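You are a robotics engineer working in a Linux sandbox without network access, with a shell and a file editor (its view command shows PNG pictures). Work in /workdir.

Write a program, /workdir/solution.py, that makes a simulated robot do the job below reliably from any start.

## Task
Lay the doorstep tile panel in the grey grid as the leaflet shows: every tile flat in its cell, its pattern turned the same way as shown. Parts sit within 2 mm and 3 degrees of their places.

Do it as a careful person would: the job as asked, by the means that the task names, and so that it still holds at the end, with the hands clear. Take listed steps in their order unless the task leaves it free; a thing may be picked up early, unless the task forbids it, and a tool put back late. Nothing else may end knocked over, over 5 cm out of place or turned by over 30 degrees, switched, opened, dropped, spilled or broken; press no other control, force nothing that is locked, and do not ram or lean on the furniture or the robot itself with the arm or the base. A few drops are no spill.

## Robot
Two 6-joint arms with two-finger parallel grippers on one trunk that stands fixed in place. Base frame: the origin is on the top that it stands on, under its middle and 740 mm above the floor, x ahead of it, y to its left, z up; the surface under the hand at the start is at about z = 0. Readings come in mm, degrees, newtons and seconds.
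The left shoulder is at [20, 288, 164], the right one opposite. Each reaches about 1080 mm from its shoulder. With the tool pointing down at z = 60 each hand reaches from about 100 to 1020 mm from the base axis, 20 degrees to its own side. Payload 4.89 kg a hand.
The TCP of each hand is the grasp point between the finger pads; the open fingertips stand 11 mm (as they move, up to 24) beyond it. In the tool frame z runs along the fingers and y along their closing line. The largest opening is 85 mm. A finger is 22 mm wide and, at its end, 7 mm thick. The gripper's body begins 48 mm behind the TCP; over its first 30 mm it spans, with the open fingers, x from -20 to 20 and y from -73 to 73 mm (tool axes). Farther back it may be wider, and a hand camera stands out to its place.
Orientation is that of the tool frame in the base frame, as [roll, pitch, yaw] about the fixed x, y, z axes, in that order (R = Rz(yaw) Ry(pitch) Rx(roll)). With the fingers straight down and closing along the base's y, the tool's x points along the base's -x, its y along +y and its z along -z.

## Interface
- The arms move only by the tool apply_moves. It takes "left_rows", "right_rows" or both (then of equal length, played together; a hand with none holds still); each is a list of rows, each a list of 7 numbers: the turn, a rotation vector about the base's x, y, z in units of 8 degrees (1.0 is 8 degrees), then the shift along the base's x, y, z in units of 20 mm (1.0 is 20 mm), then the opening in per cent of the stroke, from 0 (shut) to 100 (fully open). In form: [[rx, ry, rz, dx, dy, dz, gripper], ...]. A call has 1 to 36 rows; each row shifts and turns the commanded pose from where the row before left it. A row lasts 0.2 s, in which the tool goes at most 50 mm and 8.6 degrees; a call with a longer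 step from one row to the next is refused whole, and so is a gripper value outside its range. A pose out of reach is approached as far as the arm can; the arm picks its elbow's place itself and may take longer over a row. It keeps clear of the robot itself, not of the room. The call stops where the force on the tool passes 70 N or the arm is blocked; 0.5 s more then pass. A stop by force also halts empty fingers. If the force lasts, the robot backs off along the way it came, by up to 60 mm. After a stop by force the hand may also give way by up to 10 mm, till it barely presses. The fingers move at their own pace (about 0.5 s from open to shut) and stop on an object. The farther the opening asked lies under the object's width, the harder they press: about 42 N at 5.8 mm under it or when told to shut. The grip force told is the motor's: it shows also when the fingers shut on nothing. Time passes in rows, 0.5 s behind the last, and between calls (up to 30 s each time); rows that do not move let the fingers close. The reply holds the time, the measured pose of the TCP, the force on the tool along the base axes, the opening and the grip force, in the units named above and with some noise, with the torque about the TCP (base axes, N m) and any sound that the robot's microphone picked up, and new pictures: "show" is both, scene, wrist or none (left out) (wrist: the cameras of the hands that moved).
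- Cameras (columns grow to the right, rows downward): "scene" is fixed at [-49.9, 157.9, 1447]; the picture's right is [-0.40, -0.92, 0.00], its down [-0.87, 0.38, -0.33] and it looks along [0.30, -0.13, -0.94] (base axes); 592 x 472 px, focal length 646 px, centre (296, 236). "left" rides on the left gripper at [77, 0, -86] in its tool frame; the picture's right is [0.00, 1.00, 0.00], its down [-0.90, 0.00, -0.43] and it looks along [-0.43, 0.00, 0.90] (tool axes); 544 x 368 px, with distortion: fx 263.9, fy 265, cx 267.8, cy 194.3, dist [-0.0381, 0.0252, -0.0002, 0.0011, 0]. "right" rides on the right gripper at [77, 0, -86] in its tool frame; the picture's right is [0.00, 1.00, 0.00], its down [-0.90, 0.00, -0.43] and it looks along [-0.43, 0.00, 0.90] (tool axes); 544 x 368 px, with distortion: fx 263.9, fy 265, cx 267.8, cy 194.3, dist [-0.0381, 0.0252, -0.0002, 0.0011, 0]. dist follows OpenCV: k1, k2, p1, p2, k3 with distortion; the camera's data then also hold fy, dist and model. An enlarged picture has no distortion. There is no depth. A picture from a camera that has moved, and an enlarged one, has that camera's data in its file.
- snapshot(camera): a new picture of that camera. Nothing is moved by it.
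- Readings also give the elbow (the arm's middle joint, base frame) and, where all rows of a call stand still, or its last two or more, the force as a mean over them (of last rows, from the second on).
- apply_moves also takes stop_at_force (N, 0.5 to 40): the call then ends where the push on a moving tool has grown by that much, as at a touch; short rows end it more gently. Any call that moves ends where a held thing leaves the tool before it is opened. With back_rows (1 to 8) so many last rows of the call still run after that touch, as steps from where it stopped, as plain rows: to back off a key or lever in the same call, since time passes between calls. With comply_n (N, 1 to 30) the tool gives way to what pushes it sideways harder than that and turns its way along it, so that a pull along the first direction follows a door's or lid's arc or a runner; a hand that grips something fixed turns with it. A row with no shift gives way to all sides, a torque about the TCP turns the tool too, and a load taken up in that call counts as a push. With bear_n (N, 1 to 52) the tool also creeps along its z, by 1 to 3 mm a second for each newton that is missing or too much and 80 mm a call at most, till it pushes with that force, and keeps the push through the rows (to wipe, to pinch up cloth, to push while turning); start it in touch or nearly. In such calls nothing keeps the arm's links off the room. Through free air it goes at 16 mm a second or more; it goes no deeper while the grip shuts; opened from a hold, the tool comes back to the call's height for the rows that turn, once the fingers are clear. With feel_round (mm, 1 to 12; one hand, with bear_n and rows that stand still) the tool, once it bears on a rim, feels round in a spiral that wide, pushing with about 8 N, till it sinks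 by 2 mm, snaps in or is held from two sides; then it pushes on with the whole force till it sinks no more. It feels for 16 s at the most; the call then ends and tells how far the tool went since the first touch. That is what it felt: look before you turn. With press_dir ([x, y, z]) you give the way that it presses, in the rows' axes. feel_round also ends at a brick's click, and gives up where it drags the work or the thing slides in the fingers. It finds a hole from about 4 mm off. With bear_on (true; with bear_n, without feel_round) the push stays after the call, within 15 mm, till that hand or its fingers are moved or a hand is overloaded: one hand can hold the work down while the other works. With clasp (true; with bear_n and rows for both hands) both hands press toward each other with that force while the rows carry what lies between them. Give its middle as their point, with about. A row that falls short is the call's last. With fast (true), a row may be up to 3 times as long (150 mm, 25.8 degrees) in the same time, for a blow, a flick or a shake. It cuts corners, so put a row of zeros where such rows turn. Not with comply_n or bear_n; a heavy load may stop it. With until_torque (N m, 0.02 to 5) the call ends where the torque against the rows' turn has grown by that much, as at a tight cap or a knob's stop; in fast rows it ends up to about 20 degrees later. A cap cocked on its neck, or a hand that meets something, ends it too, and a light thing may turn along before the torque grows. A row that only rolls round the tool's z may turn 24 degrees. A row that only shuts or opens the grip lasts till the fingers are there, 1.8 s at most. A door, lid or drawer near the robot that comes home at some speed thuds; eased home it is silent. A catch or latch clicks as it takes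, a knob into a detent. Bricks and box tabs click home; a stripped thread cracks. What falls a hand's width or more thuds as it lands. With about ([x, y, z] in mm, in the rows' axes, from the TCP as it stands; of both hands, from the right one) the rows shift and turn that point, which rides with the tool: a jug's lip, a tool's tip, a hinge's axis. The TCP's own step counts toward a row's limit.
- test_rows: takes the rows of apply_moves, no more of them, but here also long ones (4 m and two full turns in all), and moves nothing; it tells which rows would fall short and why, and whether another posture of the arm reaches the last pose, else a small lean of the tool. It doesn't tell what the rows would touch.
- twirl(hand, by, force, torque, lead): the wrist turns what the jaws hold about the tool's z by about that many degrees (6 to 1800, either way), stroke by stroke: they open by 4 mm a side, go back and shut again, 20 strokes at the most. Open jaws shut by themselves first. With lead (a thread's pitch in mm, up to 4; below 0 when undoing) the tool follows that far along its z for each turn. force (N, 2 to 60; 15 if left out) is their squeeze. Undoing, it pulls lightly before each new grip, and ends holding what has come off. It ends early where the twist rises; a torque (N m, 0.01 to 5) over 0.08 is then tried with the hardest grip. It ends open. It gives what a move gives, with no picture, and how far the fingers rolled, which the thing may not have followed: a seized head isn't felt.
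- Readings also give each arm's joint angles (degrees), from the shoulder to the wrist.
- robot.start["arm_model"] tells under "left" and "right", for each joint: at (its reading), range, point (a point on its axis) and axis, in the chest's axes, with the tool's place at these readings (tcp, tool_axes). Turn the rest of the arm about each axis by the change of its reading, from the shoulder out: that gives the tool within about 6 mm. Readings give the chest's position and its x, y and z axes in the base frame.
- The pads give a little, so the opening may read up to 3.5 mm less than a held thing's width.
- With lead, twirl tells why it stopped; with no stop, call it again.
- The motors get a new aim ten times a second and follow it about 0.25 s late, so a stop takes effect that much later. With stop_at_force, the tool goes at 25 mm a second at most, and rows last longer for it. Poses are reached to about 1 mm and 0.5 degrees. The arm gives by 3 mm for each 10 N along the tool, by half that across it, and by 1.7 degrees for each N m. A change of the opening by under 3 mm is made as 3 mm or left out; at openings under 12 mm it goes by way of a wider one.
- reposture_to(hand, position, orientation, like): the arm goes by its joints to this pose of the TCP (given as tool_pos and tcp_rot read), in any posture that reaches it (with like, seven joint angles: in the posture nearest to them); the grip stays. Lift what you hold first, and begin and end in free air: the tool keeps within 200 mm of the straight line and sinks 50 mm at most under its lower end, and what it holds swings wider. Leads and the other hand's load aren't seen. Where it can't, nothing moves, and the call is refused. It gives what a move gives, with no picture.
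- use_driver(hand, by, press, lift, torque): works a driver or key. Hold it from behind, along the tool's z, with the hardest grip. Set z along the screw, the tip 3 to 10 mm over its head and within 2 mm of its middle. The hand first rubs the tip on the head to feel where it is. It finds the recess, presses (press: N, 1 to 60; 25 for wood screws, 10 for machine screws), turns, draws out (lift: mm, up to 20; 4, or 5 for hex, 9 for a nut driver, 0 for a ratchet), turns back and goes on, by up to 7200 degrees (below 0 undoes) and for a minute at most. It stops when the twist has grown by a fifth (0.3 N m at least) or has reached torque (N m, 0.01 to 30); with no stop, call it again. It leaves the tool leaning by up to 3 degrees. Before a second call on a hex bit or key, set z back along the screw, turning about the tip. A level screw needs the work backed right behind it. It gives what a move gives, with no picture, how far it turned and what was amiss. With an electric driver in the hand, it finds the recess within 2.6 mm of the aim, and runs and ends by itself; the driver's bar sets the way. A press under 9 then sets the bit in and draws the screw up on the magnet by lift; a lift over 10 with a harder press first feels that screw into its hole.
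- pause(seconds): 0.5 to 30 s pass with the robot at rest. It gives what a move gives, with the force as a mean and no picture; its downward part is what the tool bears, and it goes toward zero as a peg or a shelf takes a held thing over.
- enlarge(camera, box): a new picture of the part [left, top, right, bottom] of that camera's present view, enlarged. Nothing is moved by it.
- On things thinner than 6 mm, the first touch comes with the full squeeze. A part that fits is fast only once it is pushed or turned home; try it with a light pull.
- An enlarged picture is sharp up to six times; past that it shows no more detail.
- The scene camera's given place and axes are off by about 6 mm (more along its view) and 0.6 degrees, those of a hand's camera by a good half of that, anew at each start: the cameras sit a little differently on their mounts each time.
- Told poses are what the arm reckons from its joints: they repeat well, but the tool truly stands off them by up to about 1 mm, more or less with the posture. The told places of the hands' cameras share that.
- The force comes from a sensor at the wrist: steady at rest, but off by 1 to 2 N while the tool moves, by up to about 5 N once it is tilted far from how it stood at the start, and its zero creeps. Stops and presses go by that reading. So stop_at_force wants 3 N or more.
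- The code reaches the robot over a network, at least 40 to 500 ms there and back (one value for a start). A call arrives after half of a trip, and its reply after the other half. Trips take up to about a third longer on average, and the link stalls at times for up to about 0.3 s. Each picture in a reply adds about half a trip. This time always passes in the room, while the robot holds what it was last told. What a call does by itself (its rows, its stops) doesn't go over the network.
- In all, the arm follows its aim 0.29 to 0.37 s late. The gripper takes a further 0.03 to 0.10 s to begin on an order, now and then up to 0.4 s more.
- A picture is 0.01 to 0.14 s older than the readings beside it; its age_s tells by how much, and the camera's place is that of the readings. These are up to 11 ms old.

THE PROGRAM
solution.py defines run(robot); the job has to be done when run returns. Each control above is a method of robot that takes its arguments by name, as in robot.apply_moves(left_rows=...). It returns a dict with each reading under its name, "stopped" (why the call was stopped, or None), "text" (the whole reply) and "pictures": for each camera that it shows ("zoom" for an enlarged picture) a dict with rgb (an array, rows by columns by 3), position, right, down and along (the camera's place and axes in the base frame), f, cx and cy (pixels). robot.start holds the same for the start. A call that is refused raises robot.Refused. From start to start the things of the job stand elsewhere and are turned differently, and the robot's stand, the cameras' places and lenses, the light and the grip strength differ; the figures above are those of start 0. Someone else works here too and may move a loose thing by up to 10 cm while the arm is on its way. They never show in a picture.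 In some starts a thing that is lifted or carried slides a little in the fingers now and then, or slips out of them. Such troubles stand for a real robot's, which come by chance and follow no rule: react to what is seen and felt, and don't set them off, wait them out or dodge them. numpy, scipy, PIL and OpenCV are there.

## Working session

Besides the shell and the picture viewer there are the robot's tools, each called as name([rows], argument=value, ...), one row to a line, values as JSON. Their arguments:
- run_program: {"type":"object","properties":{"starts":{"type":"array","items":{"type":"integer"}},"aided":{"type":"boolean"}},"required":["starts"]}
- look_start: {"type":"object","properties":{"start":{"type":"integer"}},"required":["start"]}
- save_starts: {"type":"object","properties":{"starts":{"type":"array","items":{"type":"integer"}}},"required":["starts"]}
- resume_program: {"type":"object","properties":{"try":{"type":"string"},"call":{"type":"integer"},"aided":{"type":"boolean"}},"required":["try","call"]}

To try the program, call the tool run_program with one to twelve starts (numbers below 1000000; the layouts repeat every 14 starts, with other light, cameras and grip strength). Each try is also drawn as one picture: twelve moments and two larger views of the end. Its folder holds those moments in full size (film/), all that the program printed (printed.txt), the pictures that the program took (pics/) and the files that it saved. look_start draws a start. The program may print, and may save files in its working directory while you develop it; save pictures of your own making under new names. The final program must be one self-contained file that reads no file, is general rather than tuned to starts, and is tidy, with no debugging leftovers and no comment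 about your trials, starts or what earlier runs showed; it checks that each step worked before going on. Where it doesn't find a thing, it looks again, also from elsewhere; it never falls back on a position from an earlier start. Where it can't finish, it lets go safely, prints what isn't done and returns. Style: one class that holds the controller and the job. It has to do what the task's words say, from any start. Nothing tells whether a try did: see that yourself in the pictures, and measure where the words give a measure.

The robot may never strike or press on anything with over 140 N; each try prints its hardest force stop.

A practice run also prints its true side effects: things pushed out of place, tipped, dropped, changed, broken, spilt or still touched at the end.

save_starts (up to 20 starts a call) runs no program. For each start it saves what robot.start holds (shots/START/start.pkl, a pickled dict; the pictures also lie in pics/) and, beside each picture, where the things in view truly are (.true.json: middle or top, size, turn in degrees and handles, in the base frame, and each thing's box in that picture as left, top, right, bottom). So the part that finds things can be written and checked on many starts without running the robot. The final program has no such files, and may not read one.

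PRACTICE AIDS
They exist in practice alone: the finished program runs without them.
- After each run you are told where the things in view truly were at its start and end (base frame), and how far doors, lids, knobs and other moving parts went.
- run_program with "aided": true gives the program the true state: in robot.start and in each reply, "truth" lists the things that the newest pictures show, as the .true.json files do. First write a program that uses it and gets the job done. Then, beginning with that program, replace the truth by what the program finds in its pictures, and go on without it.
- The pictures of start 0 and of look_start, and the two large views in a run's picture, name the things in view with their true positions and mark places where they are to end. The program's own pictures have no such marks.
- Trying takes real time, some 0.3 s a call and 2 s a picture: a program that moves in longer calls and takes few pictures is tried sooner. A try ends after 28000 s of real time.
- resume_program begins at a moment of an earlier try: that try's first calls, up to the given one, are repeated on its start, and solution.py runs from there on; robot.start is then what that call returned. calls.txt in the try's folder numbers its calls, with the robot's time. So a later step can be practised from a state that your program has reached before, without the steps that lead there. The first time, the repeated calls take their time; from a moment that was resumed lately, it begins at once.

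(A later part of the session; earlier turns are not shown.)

```bash
cd /workdir; head -c 9000 runs/009_start19/log.txt
```

```text
   0    0.0  prepare
   9   14.1   look v0
   9   14.1   find_leaflet view
   9   14.1   = find_leaflet True [430.6   0.6 404.2   0.3  -4.8   0.1] w 85.0 [-0.7, 1.0, -0.5] (1s)
  12   17.5   look v1
  12   17.5   calibrate left
  15   20.6    look v2
  18   25.3    look v3
  21   29.9    look v4
  24   34.5    look v5
  24   34.5    fit grid #0 sup 0.96 shown 0.93 [319.68  39.47  10.16  89.77   0.     0.06] d [-4.53 -1.68 -0.84 -0.23  0.    0.06]
  24   34.5    feel_frame left [319.68  39.47  10.16  89.77   0.     0.06]
  26   39.3     touch_down left [236.69  39.79  20.55 179.77  -0.06   0.  ]
  27   39.3      STOP stopped in row 11 (left hand): the force on the tool changed by as much as was asked; the commanded pose now lies on the row's line, as far along as the tool got
  27   42.2     = touch_down 11.29 [236.3  39.3  21.6 179.7   0.1   0. ] w 85.0 [0.0, 0.1, 0.1] (2s)
  28   43.9    = feel_frame 11.29 [236.1  39.3  61.3 179.7   0.1  -0.1] w 85.0 [0.0, 0.3, -0.9] (5s)
  28   43.9    fit grid #1 sup 0.95 shown 0.93 [319.68  39.45  11.27  89.55   0.02  -0.02] d [-0.01  0.   -0.01 -0.22  0.02 -0.08]
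  28   43.9   = calibrate True [236.1  39.3  61.3 179.7   0.1  -0.1] w 85.0 [0.0, 0.3, -0.9] (19s)
  28   43.9   survey left [420, 420]
  31   50.1    look v6
  31   50.1   = survey None [ 373.6  394.1  346.9 -150.1   19.8    0.3] w 85.0 [-0.9, -0.1, -0.9] (6s)
  31   50.1   survey left [170, 540]
  34   57.0    look v7
  34   57.0   = survey None [217.1 511.9 344.9 -30.2  19.9  -0.1] w 85.0 [1.3, 0.0, -0.3] (6s)
  34   57.0   survey left [100, 180]
  37   62.5    look v8
  37   62.5   = survey None [127.  133.1 345.4 -60.   20.3  -0.2] w 85.0 [0.2, 0.2, 0.5] (5s)
  42   72.2   look v9
  42   72.2   calibrate right
  45   75.3    look v10
  48   79.9    look v11
  51   84.4    look v12
  54   89.0    look v13
  54   89.0    fit grid #2 sup 0.97 shown 0.94 [320.18  38.88  11.52  90.52  -0.1    0.04] d [-0.56 -0.51  0.25  0.97 -0.13  0.06]
  54   89.0    feel_frame right [320.18  38.88  11.52  90.52  -0.1    0.04]
  56   94.0     touch_down right [ 237.19   38.12   21.87 -179.48   -0.04   -0.1 ]
  57   94.0      STOP stopped in row 12 (right hand): the force on the tool changed by as much as was asked; the commanded pose now lies on the row's line, as far along as the tool got
  57   97.0     = touch_down 12.31 [ 237.3   38.1   22.8 -179.5   -0.1   -0.2] w 85.0 [-0.9, 0.7, 0.6] (2s)
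  58   98.7    = feel_frame 12.31 [ 237.8   38.3   62.7 -179.5   -0.1   -0.3] w 85.0 [-0.1, 0.9, -0.3] (5s)
  58   98.7    fit grid #3 sup 0.97 shown 0.93 [320.15  38.93  12.3   90.65  -0.08  -0.01] d [ 0.04  0.03 -0.02  0.13  0.02 -0.05]
  58   98.7   = calibrate True [ 237.8   38.3   62.7 -179.5   -0.1   -0.3] w 85.0 [-0.1, 0.9, -0.3] (17s)
  58   98.7   survey right [420, -420]
  61  105.2    look v14
  61  105.2   = survey None [ 371.2 -392.1  345.6  149.9   19.7    0.3] w 85.0 [0.2, 0.8, -0.1] (6s)
  61  105.2   survey right [170, -540]
  64  112.3    look v15
  64  112.3   = survey None [ 217.2 -512.3  345.6   29.8   20.1   -0.1] w 85.0 [-1.2, 1.1, -0.3] (7s)
  64  112.3   survey right [100, -180]
  67  118.7    look v16
  67  118.7   = survey None [ 127.1 -132.7  346.4   60.1   20.3    0.1] w 85.0 [-1.4, 0.7, 0.4] (6s)
  67  118.7  = prepare None (94s)
  67  118.7  lay 0
  67  118.7   pick {kind=triangle pose=[ 320.  236.   12. -176.    0.    0.] score=0.97} {hand=right grip=0 lean=0 tool=[ 320.    236.     22.33 -176.      0.      0.  ] effort=1165.62}
  69  125.5    examine right {kind=triangle pose=[ 320.  236.   12. -176.    0.    0.] score=0.97}
  70  125.5     look v17
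  70  125.5     fit triangle #4 sup 0.76 shown 1.00 [ 323.88  235.55   11.36 -175.82    0.04    0.01] d [-0.05 -0.21 -0.64  1.23  0.04  0.01]
  70  125.5     fit triangle #5 sup 0.52 shown 1.00 [326.52 239.37  12.03 -41.14  -0.01  -0.  ] d [ 2.33 -2.55  0.03  0.91 -0.01 -0.  ]
  70  125.5     fit triangle #6 sup 0.66 shown 1.00 [321.65 239.07  12.03  48.46   0.    -0.02] d [-1.74 -3.21  0.03  0.51  0.   -0.02]
  70  125.5     fit triangle #7 sup 0.78 shown 1.00 [ 323.94  236.02   11.47 -176.82    0.05    0.01] d [-1.87 -0.74 -0.53  0.23  0.05  0.01]
  70  125.5     fit triangle #8 sup 0.52 shown 1.00 [326.53 239.37  12.03 -41.14  -0.01  -0.  ] d [ 3.53 -1.27  0.03  0.91 -0.01 -0.  ]
  70  125.5     fit triangle #9 sup 0.47 shown 1.00 [317.48 238.79  12.    48.99   0.     0.  ] d [-3.46 -1.5   0.    1.04  0.    0.  ]
  70  125.5    = examine True [ 320.9  235.3   87.4 -176.2    0.1   -0.1] w 40.0 [-0.9, 0.0, -0.1] (1s)
  71  127.5    touch_down right [ 323.93  236.02   21.81 -176.82    0.05    0.01]
  72  127.5     STOP stopped in row 10 (right hand): the force on the tool changed by as much as was asked; the commanded pose now lies on the row's line, as far along as the tool got
  72  130.1    = touch_down 1.36 [ 323.5  236.    23.7 -176.8    0.     0. ] w 40.0 [-0.7, 0.3, 1.5] (2s)
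  73  131.6    settle right [ 323.93  236.02   33.15 -176.82    0.05    0.01] 
  73  131.6    = settle None [ 323.4  236.2   32.9 -176.8    0.     0. ] w 40.0 [-0.9, 0.9, -0.2] (0s)
  75  135.6   = pick True [ 324.2  235.9   61.2 -176.8    0.     0. ] w 26.0 [-0.9, 0.9, -0.5] (12s)
  75  135.6   insert right [-31.28  31.28   7.    45.     0.     0.  ]
  77  138.6    measure_held right
  78  138.6     look v18
  78  138.6     fit triangle #10 sup 0.86 shown 0.67 [289.76   6.84  40.91 135.68  -2.07   0.44] d [-1.09 -0.53  0.16 -0.2  -1.82  0.23]
  78  138.6    = measure_held True [288.5   7.7  60.3 135.9  -0.3   0.2] w 26.0 [-0.8, 1.2, -0.1] (1s)
  80  142.3    settle right [287.35   8.5   46.07 135.85   1.73  -0.3 ] 
  82  146.5    = settle None [287.3   8.2  46.1 135.9   1.7  -0.2] w 26.0 [-0.4, 0.4, -0.3] (4s)
  83  146.5    STOP stopped in row 10 (right hand): the force on the tool changed by as much as was asked; the commanded pose now lies on the row's line, as far along as the tool got
  83  149.3   = insert False [287.4   8.2  43.4 135.9   1.7  -0.2] w 26.0 [-0.4, 0.7, 1.0] (13s)
  83  149.3   let_go right
  85  153.2   = let_go None [286.7   9.7 108.8 135.9   1.7  -0.2] w 34.1 [-0.4, 0.9, -0.4] (3s)
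  85  153.2   inspect right triangle [-31.28  31.28   7.    45.     0.     0.  ]
  86  153.2    look v19
  86  153.2    fit triangle #11 sup 1.00 shown 1.00 [287.03   8.26  16.92 135.25   5.73   5.58] d [ 2.25  0.84 -2.33 -0.39  5.78  5.65]
  86  153.2   = inspect {pose=[287.03   8.26  16.92 135.25   5.73   5.58] support=1.00 shown=1.00 aside=2.59 above=6.23} [286.7   9.7 108.8 135.9   1.7  -0.2] w 34.1 [-0.4, 0.9, -0.4] (1s)
  86  153.2  = lay True (29s)
  86  153.2  lay 1
  86  153.2   pick {kind=triangle pose=[454. 302.  12.   0.   0.   0.] score=0.95} {hand=right grip=180 lean=0 tool=[454.   302.    22.33 180.     0.     0.  ] effort=1212.75}
  88  156.8    examine right {kind=triangle pose=[454. 302.  12.   0.   0.   0.] score=0.95}
  89  156.8     look v20
  89  156.8     fit triangle #12 sup 0.69 shown 1.00 [457.69 299.76  11.24  -5.76  -0.05   0.02] d [-0.14 -0.1  -0.76  0.14 -0.05  0.02]
  89  156.8     fit triangle #13 sup 0.56 shown 1.00 [455.04 296.67  12.03 130.47   0.    -0.  ] d [ 2.35 -3.17  0.03  1.37  0.   -0.  ]
  89  156.8     fit triangle #14 sup 0.52 shown 1.00 [ 460.05  296.28   12.02 -139.63    0.     -0.  ] d [-2.51 -3.18  0.02  1.27  0.   -0.  ]
  89  156.8     fit triangle #15 sup 0.69 shown 1.00 [457.69 299.76  11.24  -5.76  -0.05   0.02] d [ 1.57  0.15 -0.76  0.14 -0.05  0.02]
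  89  156.8     fit triangle #16 sup 0.45 shown 1.00 [450.19 297.05  11.97 130.35   0.     0.  ] d [ 4.66 -1.03 -0.03  1.26  0.    0.  ]
  89  156.8     fit triangle #17 sup 0.52 shown 1.00 [ 460.05  296.28   12.01 -139.63    0.     -0.  ] d [-3.89 -2.14  0.01  1.27  0.   -0.  ]
  89  156.8    = examine True [453.6 301.5  86.8 179.9   0.    0. ] w 40.0 [-0.9, 0.3, 0.0] (1s)
  90  158.9    touch_down right [457.68 299.75  21.57 174.24   0.05  -0.02]
  91  158.9     STOP stopped in row 10 (right hand): the force on the tool changed by as much as was asked; the commanded pose now lies on the row's line, as far along as the tool got
  91  161.6    = touch_down 1.41 [457.4 300.   23.8 174.1   0.   -0.1] w 40.0 [-0.3, 0.5, 0.7] (2s)
  92  163.2    settle right [457.68 299.75  33.21 174.24   0.05  -0.02] 
  94  167.3    = settle None [457.6 299.4  33.4 174.1   0.    0. ] w 40.0 [-0.6, 0.1, 0.1] (2s)
  96  171.2   = pick True [457.7 299.4  61.  174.1   0.    0. ] w 26.0 [-0.9, 0.2, -0.3] (12s)
  96  171.2   insert right [-31.28 -31.28   7.   135.     0.     0.  ]
  98  176.1    measure_held right
  99  176.1     look v21
  99  176.1     fit triangle #18 sup 0.93 shown 0.64 [ 350.72    7.34   40.72 -132.89    0.32   -0.27] d [ 1.81 -0.08 -0.1   1.27  0.47 -0.18]
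  99  176.1    = measure_held True [351.8   8.8  60.9  45.7   0.1  -0. ] w 26.0 [-1.3, 1.0, -0.7] (1s)
 101  179.8    settle right [352.91   9.54  46.93  44.24   0.35  -0.23] 
 101  179.8    = settle None [352.6   9.6  47.2  44.3   0.3  -0.4] w 26
```

View /workdir/runs/009_start19/film.png

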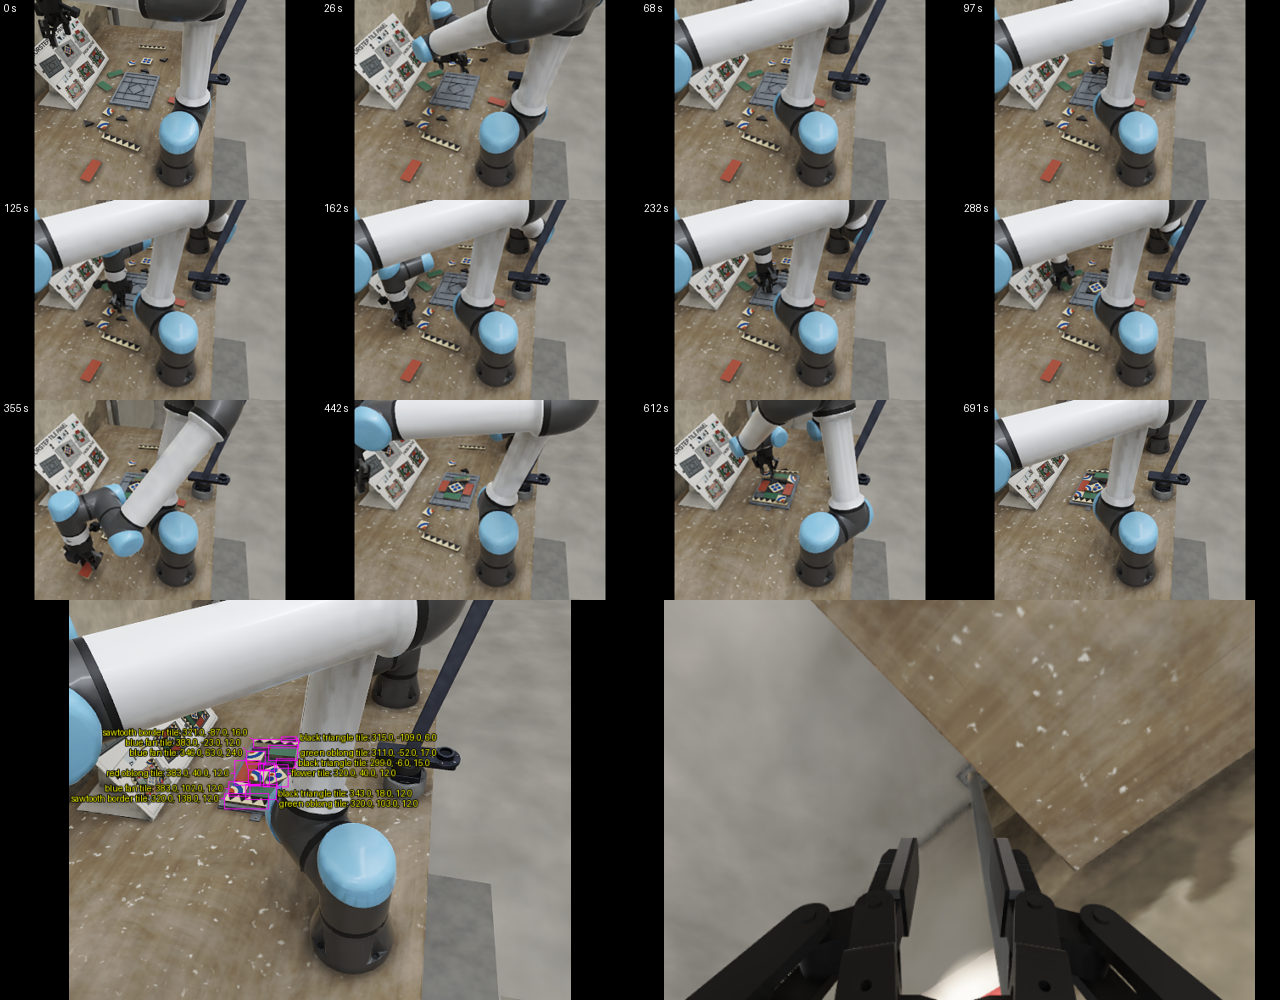

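```bash
cd /workdir/dev; wc -l ?_*.py tail.py lib.py; cat a_head.py b_vision.py
```

```text
  301 a_head.py
  211 b_vision.py
  277 c_robot.py
  116 d_see.py
  251 e_job.py
   60 tail.py
   45 lib.py
 1261 total
"""Lays the doorstep tile panel in its grey grid, step by step as on the leaflet.

The hand cameras find the grid, the leaflet and the tiles. The tiles end 3 mm
apart, so each is held by the top few millimetres of its sides, measured in the
hand, lowered into the mouth of its cell, let go and then inspected.
Lengths are in mm, angles in degrees, poses are 4 x 4 matrices.
"""
import functools
import itertools
from types import SimpleNamespace

import cv2
import numpy as np
from scipy.ndimage import gaussian_filter1d
from scipy.optimize import least_squares
from scipy.spatial.transform import Rotation

# ------------------------------------------------------------------ the robot
SIDE = {"left": 1, "right": -1}
OTHER = {"left": "right", "right": "left"}
UPPER_ARM, FOREARM, WRIST_LINK, WRIST_TO_TCP = 425.0, 392.0, 100.0, 242.0
UPPER_ARM_OFFSET, FOREARM_OFFSET, WRIST_OFFSET = 138.0, 7.0, 134.0
STROKE, FINGER_WIDTH = 85.0, 22.0
ROW_SHIFT, ROW_TURN, MAX_ROWS = 20.0, 8.0, 36
FINGERS_DOWN = np.diag([-1.0, 1.0, -1.0, 1.0])
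HIGH = 330.0  # at this height the hand passes over everything on the table

# Balls (x, y, z, radius) that wrap the camera post between the arms.
POST_BALLS = np.array(
    [(0, 0, 12, 52), (0, 0, 50, 45), (-220, 0, 920, 140)]
    + [(-0.27 * rise, 0, 100 + rise, 22) for rise in range(0, 750, 25)], float)
POST_BAR_CENTRE, POST_BAR_HALF = (-20, 0, 91), (96, 29, 12)

# ----------------------------------------------------------------- the things
THICKNESS = 12.0
RIB_TOP, RIB_HEIGHT = 11.0, 5.0
LEAFLET_WIDTH, LEAFLET_LENGTH, LEAFLET_LEAN = 420.0, 297.0, 30.0
WORK_AREA = np.array([(-90.0, -660.0), (680.0, 660.0)])
GREY_AGAINST_WOOD = np.array([-0.12, -0.22, 0.0])
RIM = 9.0  # the width of the band around a thing that should look unlike it

# How far each coordinate of pose() may be off when a fit begins.
ON_TABLE = (8, 8, 0.3, 15, 0.1, 0.1)
ANYHOW = (8, 8, 6, 15, 8, 8)
IN_HAND = (3, 3, 0.3, 3, 2, 0.5)
MOUNT_SPREAD = (4, 4, 4, 0.4, 0.4, 0.4)

# -------------------------------------------------------------------- the job
SURVEY_SPOTS = [(360, 110), (420, 420), (170, 540), (100, 180)]  # and their mirror images
LOOK_BACK = 65.0  # this far back along the fingers, the camera has a tile in mid-picture
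FINGER_ROOM = 14.0  # the opening beyond a tile's width
SQUEEZE = 10.0  # the opening asked under a tile's width
SHALLOW_GRIP, DEEP_GRIP = 4.0, 10.5  # how far the fingertips reach down a tile's sides
CARRY_HEIGHT = 28.0  # of a tile's underside: over laid tiles, yet too low to tumble
LEANS = (0, 15, 30, -15, 45, -30, 55)


# ------------------------------------------------------------------- geometry
def pose(x=0.0, y=0.0, z=0.0, yaw=0.0, pitch=0.0, roll=0.0):
    matrix = np.eye(4)
    matrix[:3, :3] = Rotation.from_euler("ZYX", [yaw, pitch, roll], degrees=True).as_matrix()
    matrix[:3, 3] = x, y, z
    return matrix


def coordinates(matrix):
    """The arguments of pose() that give this matrix."""
    return np.r_[matrix[:3, 3], Rotation.from_matrix(matrix[:3, :3]).as_euler("ZYX", degrees=True)]


def tool_pose(x, y, z, yaw=0.0, lean=0.0, roll=0.0):
    """The tool pointing down, leaning about the line on which the fingers close."""
    return pose(x, y, z, yaw, lean, roll) @ FINGERS_DOWN


def place(matrix, points):
    return np.asarray(points, float) @ matrix[:3, :3].T + matrix[:3, 3]


def raised(matrix, by):
    return pose(z=by) @ matrix


def wrap(angle, period=360.0):
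    return (angle + period / 2) % period - period / 2


def turn_between(start, end):
    return Rotation.from_matrix(end[:3, :3] @ start[:3, :3].T).as_rotvec(degrees=True)


def distance(start, end):
    return np.linalg.norm(end[:3, 3] - start[:3, 3])


def close(start, end, shift, turn):
    return distance(start, end) < shift and np.linalg.norm(turn_between(start, end)) < turn


def straight(start, end, step):
    """Evenly spaced poses on the short way from start to end."""
    turn, shift = turn_between(start, end), end[:3, 3] - start[:3, 3]
    count = int(max(np.linalg.norm(shift) / step, np.linalg.norm(turn) / ROW_TURN)) + 1
    parts = np.arange(1, count + 1)[:, None] / count
    poses = np.tile(start, (count, 1, 1))
    poses[:, :3, :3] = Rotation.from_rotvec(parts * turn, degrees=True).as_matrix() @ start[:3, :3]
    poses[:, :3, 3] += parts * shift
    return poses


def finger_reach(opening):
    """How far the fingertips stand beyond the TCP; they swing on a link."""
    return np.sqrt(57.05 ** 2 - (opening / 2 - 5) ** 2) - 32.7


def fingertip_height(tool, opening):
    """The height of the fingertips' lowest corner."""
    corners = np.c_[rectangle(FINGER_WIDTH, opening + 14), np.full(4, finger_reach(opening))]
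    return place(tool, corners)[:, 2].min()


def hand_balls(opening):
    """Balls in the tool frame that wrap fingers (the first ten), palm, camera and wrist."""
    tip, knuckle = finger_reach(opening), 42 + 0.15 * opening
    finger = [(opening / 2 + 4, tip - 10, 11), (opening / 2 + 7, tip - 28, 13),
              (opening / 2 + 13, -22, 18), (knuckle, -48, 19), (knuckle, -74, 19)]
    balls = [(0, side * y, z, radius) for y, z, radius in finger for side in (1, -1)]
    balls += [(0, 0, -68, 30), (82, 0, -92, 21), (55, 0, -105, 10), (-46, 0, -95, 25)]
    balls += [(0, 0, z, 42) for z in range(-105, -270, -32)]
    return np.array(balls, float)


def carried(poses, balls):
    """Balls that ride on the tool, at each of its poses."""
    centres = np.einsum("nij,bj->nbi", poses[:, :3, :3], balls[:, :3]) + poses[:, None, :3, 3]
    return np.concatenate([centres, np.broadcast_to(balls[:, 3:], (*centres.shape[:2], 1))], -1)


def ball_gaps(balls, others):
    """For each pose, the least gap between its balls and the others."""
    a, b = balls[..., :3], others[..., :3]
    squared = ((a ** 2).sum(-1)[..., :, None] + (b ** 2).sum(-1)[..., None, :]
               - 2 * a @ np.swapaxes(b, -1, -2))
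    gaps = np.sqrt(np.maximum(squared, 0)) - balls[..., :, None, 3] - others[..., None, :, 3]
    return gaps.min((-1, -2))


def box_gaps(balls, box, half):
    """For each pose, the least gap between its balls and a box."""
    outside = np.abs(place(np.linalg.inv(box), balls[..., :3])) - half
    return (np.linalg.norm(np.maximum(outside, 0), axis=-1) - balls[..., 3]).min(-1)


def behind_balls(eye, points, balls):
    """Which points the balls hide from the eye."""
    rays = points - eye
    length = np.linalg.norm(rays, axis=-1, keepdims=True)
    centres = balls[:, :3] - eye
    ahead = (rays / length) @ centres.T
    nearest = np.clip(ahead, 0, length)
    return ((centres ** 2).sum(-1) - 2 * ahead * nearest + nearest ** 2 < balls[:, 3] ** 2).any(-1)


def behind_solid(eye, points, frame, faces):
    """Which points a convex solid hides; a face is (outward normal, offset) in its frame."""
    to_frame = np.linalg.inv(frame)
    eye = place(to_frame, eye)
    room = faces[:, 3] - faces[:, :3] @ eye
    rate = (place(to_frame, points) - eye) @ faces[:, :3].T
    crossing = room / np.where(abs(rate) < 1e-9, 1e-9, rate)
    enters = np.where(rate <= -1e-9, crossing, 0).max(-1)
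    return enters < np.where(rate > -1e-9, crossing, 1).min(-1).clip(max=1)


def box_faces(half):
    return np.c_[np.r_[np.eye(3), -np.eye(3)], np.r_[half, half]]


# ------------------------------------------------- the tiles and their cells
def rectangle(length, width):
    return np.array([(1, 1), (-1, 1), (-1, -1), (1, -1)]) * (length / 2, width / 2)


def disc(x, y, radius):
    angles = np.radians(np.arange(0, 360, 7.5))
    return np.c_[np.cos(angles), np.sin(angles)] * radius + (x, y)


def side_faces(polygon):
    """The sides of a convex, anticlockwise polygon as (outward normal, offset)."""
    along = np.roll(polygon, -1, 0) - polygon
    normals = np.c_[along[:, 1], -along[:, 0]] / np.linalg.norm(along, axis=1)[:, None]
    return np.c_[normals, np.zeros(len(polygon)), (normals * polygon).sum(1)]


def signed_depth(faces, points):
    """How far points lie inside a polygon's sides (below 0: outside)."""
    sides = faces[faces[:, 2] == 0]
    return (sides[:, 3] - points[..., :2] @ sides[:, :2].T).min(-1)


def paint_at(layers, points):
    paint = np.full(points.shape[:-1], "", "U5")
    inside = signed_depth(side_faces(layers[0][1]), points) > 0
    for colour, polygon in layers:
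        paint[inside & (signed_depth(side_faces(polygon), points) > 0)] = colour
    return paint


def edge_marks(layers, spacing):
    """Points on the outline and the pattern's edges, with normals and the colour they leave."""
    points, normals, colours = [], [], []
    for index, (_, polygon) in enumerate(layers):
        lengths = np.linalg.norm(np.roll(polygon, -1, 0) - polygon, axis=1)
        starts = np.r_[0, np.cumsum(lengths)]
        for run in np.arange(spacing / 2, starts[-1], spacing):
            side = np.searchsorted(starts, run) - 1
            normal = side_faces(polygon)[side, :2]
            tangent = np.array([-normal[1], normal[0]])
            point = polygon[side] + (run - starts[side]) * tangent
            normal = normal if index == 0 else -normal
            beside = point + np.outer((-spacing / 2, 0, spacing / 2), tangent)
            before, after = (set(paint_at(layers, beside + way * normal)) for way in (-1.2, 1.2))
            if len(before) == len(after) == 1 and before != after and before != {""} \
                    and (index == 0 or after != {""}):
                points.append([*point, 0])
                normals.append([*normal, 0])
                colours += before
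    return np.array(points), np.array(normals), np.array(colours)


def flat_shape(layers, period, grips=(), thickness=THICKNESS, spacing=2.5):
    """A prism whose top, at z = 0, is painted in layers; the first layer is its outline.

    It looks the same again after turning by the period. A grip is the yaw of a tool
    that holds it by two opposite sides.
    """
    layers = [(colour, np.array(polygon, float)) for colour, polygon in layers]
    outline = layers[0][1]
    points, normals, leaves = edge_marks(layers, spacing)
    length, width = np.ptp(outline, axis=0)
    return SimpleNamespace(
        layers=layers, colours=list(dict.fromkeys(colour for colour, _ in layers)),
        corners=np.c_[outline, np.zeros(len(outline))], length=length, width=width,
        radius=np.linalg.norm(outline, axis=1).max(), period=period, grips=grips,
        faces=np.r_[side_faces(outline), [(0, 0, 1, 0), (0, 0, -1, thickness)]],
        points=points, normals=normals, leaves=leaves, spacing=spacing)


TWO_WAYS, FOUR_WAYS = (0, 180), (0, 90, 180, 270)
PETALS = [("blue", disc(x, y, 9.65)) for x, y in rectangle(22.6, 22.6)]
TEETH = [("black", [(x - 13.75, -12.5), (x + 13.75, -12.5), (x, 10)]) for x in np.arange(-2.5, 3) * 27.5]
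SHAPES = {
    "triangle": flat_shape([("black", [(-26.08, -13.04), (26.08, -13.04), (0, 13.04)])], 360, TWO_WAYS),
    "flower": flat_shape([("cream", rectangle(56.4, 56.4)), *PETALS, ("cream", disc(0, 0, 7.8)),
                          ("red", disc(0, 0, 5.15))], 90, FOUR_WAYS),
    "green oblong": flat_shape([("green", rectangle(81, 39))], 180, TWO_WAYS),
    "red oblong": flat_shape([("red", rectangle(81, 39))], 180, TWO_WAYS),
    "sawtooth": flat_shape([("cream", rectangle(165, 25)), *TEETH], 360, TWO_WAYS),
    "fan": flat_shape([("cream", rectangle(39, 39)), ("blue", disc(19.5, 19.5, 34.3)),
                       ("cream", disc(19.5, 19.5, 22.6)), ("red", disc(19.5, 19.5, 14.8))], 360, FOUR_WAYS),
    "grid": flat_shape([("grey", rectangle(242.4, 186.8)), ("floor", rectangle(224, 168))], 180,
                       thickness=RIB_TOP, spacing=6.0),
}
TILES = [kind for kind in SHAPES if kind != "grid"]
GRID, GRID_LUGS = SHAPES["grid"], side_faces(rectangle(290, 26))

# The leaflet's order: (tile, its top's pose over the middle of the grid's upper face).
SEATED = THICKNESS - RIB_HEIGHT
PANEL = (
    [("triangle", pose(yaw=yaw) @ pose(0, 44.24, SEATED)) for yaw in (45, 135, 225, 315)]
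    + [("flower", pose(0, 0, SEATED, 45))]
    + [("green oblong", pose(yaw=yaw) @ pose(0, 63, SEATED)) for yaw in (90, 270)]
    + [("red oblong", pose(yaw=yaw) @ pose(0, 63, SEATED)) for yaw in (0, 180)]
    + [("sawtooth", pose(yaw=yaw) @ pose(0, 98, SEATED)) for yaw in (90, 270)]
    + [("fan", pose(yaw=yaw) @ pose(63, 63, SEATED)) for yaw in (0, 90, 180, 270)])


def around(frame, reach):
    return frame[:2, 3] + [[-reach], [reach]]


def same_looks(frame, period):
    return [frame @ pose(yaw=yaw) for yaw in range(0, 360, period)]


def nearest_turn(frame, like, period):
    return min(same_looks(frame, period), key=lambda turned: np.linalg.norm(turn_between(turned, like)))


def depth_in(tile, points):
    return signed_depth(SHAPES[tile.kind].faces, place(np.linalg.inv(tile.pose), points))


def overlap(tile, other):
    return max(depth_in(tile, other.pose[:3, 3]), depth_in(other, tile.pose[:3, 3])) > -6


def corner_shifts(kind, frame, goal):
    return place(frame, SHAPES[kind].corners) - place(goal, SHAPES[kind].corners)


# -------------------------------------------------------------------- cameras
def camera_pose(picture):
    camera = np.eye(4)
    axes = np.array([picture["right"], picture["down"], picture["along"]]).T
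    camera[:3, :3] = Rotation.from_matrix(axes).as_matrix()
    camera[:3, 3] = picture["position"]
    return camera


def camera_view(picture):
    return SimpleNamespace(
        image=np.asarray(picture["rgb"], np.float32), told=camera_pose(picture),
        focal=np.array([picture["f"], picture.get("fy") or picture["f"]]),
        centre=np.array([picture["cx"], picture["cy"]]) - 0.5,
        dist=np.zeros(5) if picture.get("dist") is None else np.array(picture["dist"]))


def project(camera, view, points):
    """Pixels of the points; those outside the lens's field come out far off the picture."""
    local = (points - camera[:3, 3]) @ camera[:3, :3]
    x, y = np.moveaxis(local[..., :2] / np.maximum(local[..., 2:], 1), -1, 0).clip(-3, 3)
    k1, k2, p1, p2, k3 = view.dist
    r2 = np.minimum(x * x + y * y, 2)
    radial = 1 + r2 * (k1 + r2 * (k2 + r2 * k3))
    bent = [x * radial + 2 * p1 * x * y + p2 * (r2 + 2 * x * x),
            y * radial + 2 * p2 * x * y + p1 * (r2 + 2 * y * y)]
    return np.stack(bent, -1) * view.focal + view.centre


def sample(view, image, points, outside=0.0):
    """The values of an image of this view at a 2-d array of points."""
    pixels = project(view.camera, view, points).astype(np.float32)
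    return cv2.remap(image, pixels, None, cv2.INTER_LINEAR, borderValue=(outside,) * 4)


def level_points(area, height, pixel):
    """A lattice of points, with rows along x, over a rectangle at that height."""
    x, y = np.meshgrid(*(np.arange(low, high, pixel) for low, high in np.transpose(area)))
    return np.dstack([x, y, np.full(x.shape, height)])


def ramp(values, low, high):
    return np.clip((values - low) / (high - low), 0, 1)


def tints(image):
    """Red over green, green over blue and brightness, all as logarithms."""
    red, green, blue = cv2.split(np.log(cv2.GaussianBlur(image, (0, 0), 0.7) + 4))
    return cv2.merge([red - green, green - blue, (red + green + blue) / 3])


def colour_evidence(image, wood):
    """How much each pixel looks like each glaze, judged against the table's wood."""
    tint = tints(image)
    bare = np.linalg.norm(tint[..., :2] - wood[:2], axis=-1) < 0.06
    if bare.mean() > 0.05:
        wood = np.median(tint[bare], 0)
    warm, yellow, light = cv2.split((tint - wood - GREY_AGAINST_WOOD).astype(np.float32))
    red = ramp(warm, 0.19, 0.30)
    green = ramp(-warm, 0.05, 0.13) * ramp(yellow, -0.08, 0.0)
    blue = ramp(-warm - yellow, 0.12, 0.28) * ramp(-yellow, 0.0, 0.1)
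    plain = (1 - red) * (1 - green) * (1 - blue)
    neutral = ramp(np.hypot(warm, yellow), 0.18, 0.09) * plain
    grey = ramp(np.hypot(warm + 0.03, yellow + 0.04), 0.2, 0.12)
    return {"red": red, "green": green, "blue": blue, "grey": grey, "floor": grey,
            "cream": ramp(light, 0.15, 0.35) * ramp(yellow, 0.0, 0.08) * plain,
            "black": neutral * ramp(light, 0.42, 0.27),
            "ground": ramp(np.hypot(warm - 0.12, yellow - 0.22), 0.24, 0.15),
            "dark": ramp(light, -0.2, -0.45) * plain,
            "white": ramp(light, 0.18, 0.36) * ramp(np.hypot(warm, yellow), 0.22, 0.14)}


@functools.cache
def template(kind, pixel):
    """Weights, one layer per colour and a last one for the rim around the shape."""
    shape = SHAPES[kind]
    size = int((shape.radius + RIM) / pixel) + 1
    points = np.mgrid[-3 * size - 1:3 * size + 2, -3 * size - 1:3 * size + 2].T * pixel / 3
    paint, outside = paint_at(shape.layers, points), -signed_depth(shape.faces, points)
    layers = [paint == colour for colour in shape.colours] + [(outside > RIM / 3) & (outside < RIM)]
    shares = [0.6 / len(shape.colours)] * len(shape.colours) + [0.4]
    fine = np.dstack([9 * share * layer / layer.sum() for share, layer in zip(shares, layers)])
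    return cv2.resize(fine.astype(np.float32), (2 * size + 1,) * 2, interpolation=cv2.INTER_AREA)


def best_matches(kind, maps, pixel):
    """Where a shape fits maps of colour evidence: (score, row, column, yaw) for each peak."""
    shape, weights = SHAPES[kind], template(kind, pixel)
    own = [maps[colour] for colour in shape.colours]
    evidence = cv2.merge(own + [maps["ground"] * (1 - np.max(own, 0))])
    step = np.clip(np.degrees(2 * pixel / shape.radius), 2, 12)
    yaws = np.linspace(0, shape.period, int(shape.period / step), endpoint=False)
    size = len(weights) // 2
    turned = [cv2.warpAffine(weights, cv2.getRotationMatrix2D((size, size), -yaw, 1), weights.shape[:2])
              for yaw in yaws]
    any_way = np.mean(turned, 0)
    likely = np.ones(own[0].shape, bool)
    for layer, colour in enumerate(own):
        expected = (any_way[..., layer] * weights[..., layer]).sum() / weights[..., layer].max()
        likely &= cv2.filter2D(colour, -1, any_way[..., layer], borderType=cv2.BORDER_CONSTANT) > 0.45 * expected
    evidence = np.pad(evidence, ((size, size), (size, size), (0, 0)))
    matches = []
    for left, top, width, height, _ in cv2.connectedComponentsWithStats(likely.astype(np.uint8))[2][1:]:
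        window = evidence[top:top + height + 2 * size, left:left + width + 2 * size]
        scores = np.array([cv2.matchTemplate(window, weight, cv2.TM_CCORR) for weight in turned])
        best = scores.max(0)
        peaks = (best > 0.7) & (best == cv2.dilate(best, np.ones((int(size * 1.4),) * 2)))
        matches += [(best[row, column], top + row, left + column, yaws[scores[:, row, column].argmax()])
                    for row, column in np.argwhere(peaks)]
    return matches


def visible(view, points):
    """Which points lie in the picture with nothing in front of them."""
    eye = view.camera[:3, 3]
    pixels = project(view.camera, view, points)
    seen = ((pixels > 2) & (pixels < np.array(view.image.shape[1::-1]) - 3)).all(-1)
    hidden = behind_balls(eye, points[seen], view.blockers)
    for frame, faces in view.solids:
        hidden |= behind_solid(eye, points[seen], frame, faces)
    seen[seen] = ~hidden
    return seen


def find_edges(view, shape, frame, reach, feet):
    """Looks across each edge mark of a shape at that pose for the step in colour.

    With feet, the lower edges of the walls that face the camera are looked for too.
    """
    eye = place(np.linalg.inv(frame), view.camera[:3, 3])
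    marks, normals, leaves = shape.points, shape.normals, shape.leaves
    if feet:
        wall = (signed_depth(shape.faces, marks) < 0.1) & (((eye - marks) * normals).sum(1) > 0.2 * eye[2])
        marks = np.r_[marks, marks[wall] - (0, 0, shape.faces[-1, 3])]
        normals, leaves = np.r_[normals, normals[wall]], np.r_[leaves, [""] * wall.sum()]
    seen = visible(view, place(frame, marks[:, None] + normals[:, None] * [[-1.5], [1.5]])).all(1)
    marks, normals, leaves = marks[seen], normals[seen], leaves[seen]
    if not seen.any():
        return None
    tangents = np.cross(normals, (0, 0, 1))
    grain = np.linalg.norm(eye - marks, axis=1).mean() / view.focal[0]
    step, reach = max(grain, 0.2) / 3, max(reach, 1.5 * grain)
    count = int(reach / step) + 9
    across = np.arange(-count, count + 1) * step
    lines = marks[:, None] + across[:, None] * normals[:, None]
    profile = np.mean([sample(view, view.image, place(frame, lines + along * tangents[:, None]))
                       for along in np.linspace(-0.4, 0.4, 5) * shape.spacing], 0)
    slope = 3 * np.linalg.norm(gaussian_filter1d(profile, 2, axis=1, order=1), axis=-1)

    # Of several steps, the right one is that which leaves the expected colour.
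    inner = sample(view, view.image, place(frame, marks - shape.spacing * 0.7 * normals)[None])[0]
    leaving = np.ones_like(slope)
    for colour in set(leaves) - {""}:
        group = leaves == colour
        expected = np.median(inner[group], 0)
        unlike = np.linalg.norm(np.roll(profile[group], 7, 1) - expected, axis=-1)
        leaving[group] = 1 / (1 + (unlike / (8 + 0.12 * np.linalg.norm(expected))) ** 2)
    peaks = (slope >= np.roll(slope, 1, 1)) & (slope > np.roll(slope, -1, 1)) & (abs(across) <= reach)
    merit = peaks * slope / (slope + 10) * leaving * np.exp(-0.5 * (across / reach) ** 2)
    index = merit[:, 1:-1].argmax(1) + 1
    before, at, after = (slope[np.arange(len(marks)), index + shift] for shift in (-1, 0, 1))
    offset = across[index] + step * 0.5 * (before - after) / np.minimum(before + after - 2 * at, -1e-6)
    found = (merit.max(1) > 0.03) & (at > 2.5)
    points = marks + np.where(found, offset, 0)[:, None] * normals
    pixels = project(view.camera, view, place(frame, points))
    along = project(view.camera, view, place(frame, points + tangents)) - pixels
    return SimpleNamespace(
        view=view, marks=marks, pixels=pixels, found=found, grain=grain,
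        weight=found * at / (at + 5) * np.where(leaves == "", 0.5, 1),
        across=along[:, ::-1] * (1, -1) / np.linalg.norm(along, axis=1)[:, None] * grain)


def fit_shape(views, shape, start, spread, reaches, feet=False, mount_spread=(), hints=None):
    """The pose near start at which a shape's edges fit the pictures best.

    The spreads say how far each coordinate may be off. With mount_spread the views' camera
    is corrected as well, and hints say where each view shows the shape before that.
    The support is the share of the edges in view that fit.
    """
    spreads = np.r_[spread, mount_spread]
    values = np.zeros(len(spreads))
    cameras = {id(view): view.camera for view in views}

    def misses(values):
        frame, mount = start @ pose(*values[:6]), pose(*values[6:])
        return np.concatenate([
            ((project(cameras[id(edge.view)] @ mount, edge.view, place(frame, edge.marks))
              - edge.pixels) * edge.across).sum(1) for edge in edges])

    def costs(values):
        miss = misses(values)
        return np.r_[weights * miss / np.hypot(1, miss / outlying) / 0.15, values / spreads]

    for reach in reaches:
        frames = hints or [start @ pose(*values[:6])] * len(views)
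        edges = [find_edges(view, shape, frame, reach, feet) for view, frame in zip(views, frames)]
        edges = [edge for edge in edges if edge]
        if not edges:
            return SimpleNamespace(pose=start, mount=np.eye(4), support=0.0, shown=0.0)
        weights = np.concatenate([edge.weight for edge in edges])
        outlying, hints = 20 if hints else reach / 2.5, None
        values = least_squares(costs, values, x_scale=spreads.clip(max=1), max_nfev=12).x
        for view in views:
            view.camera = cameras[id(view)] @ pose(*values[6:])
    tolerance = np.concatenate([edge.found * (0.3 + 0.5 * edge.grain) for edge in edges])
    return SimpleNamespace(
        pose=start @ pose(*values[:6]), mount=pose(*values[6:]),
        support=np.mean(abs(misses(values)) < tolerance),
        shown=max((edge.marks[:, 2] == 0).sum() for edge in edges) / len(shape.points))
```

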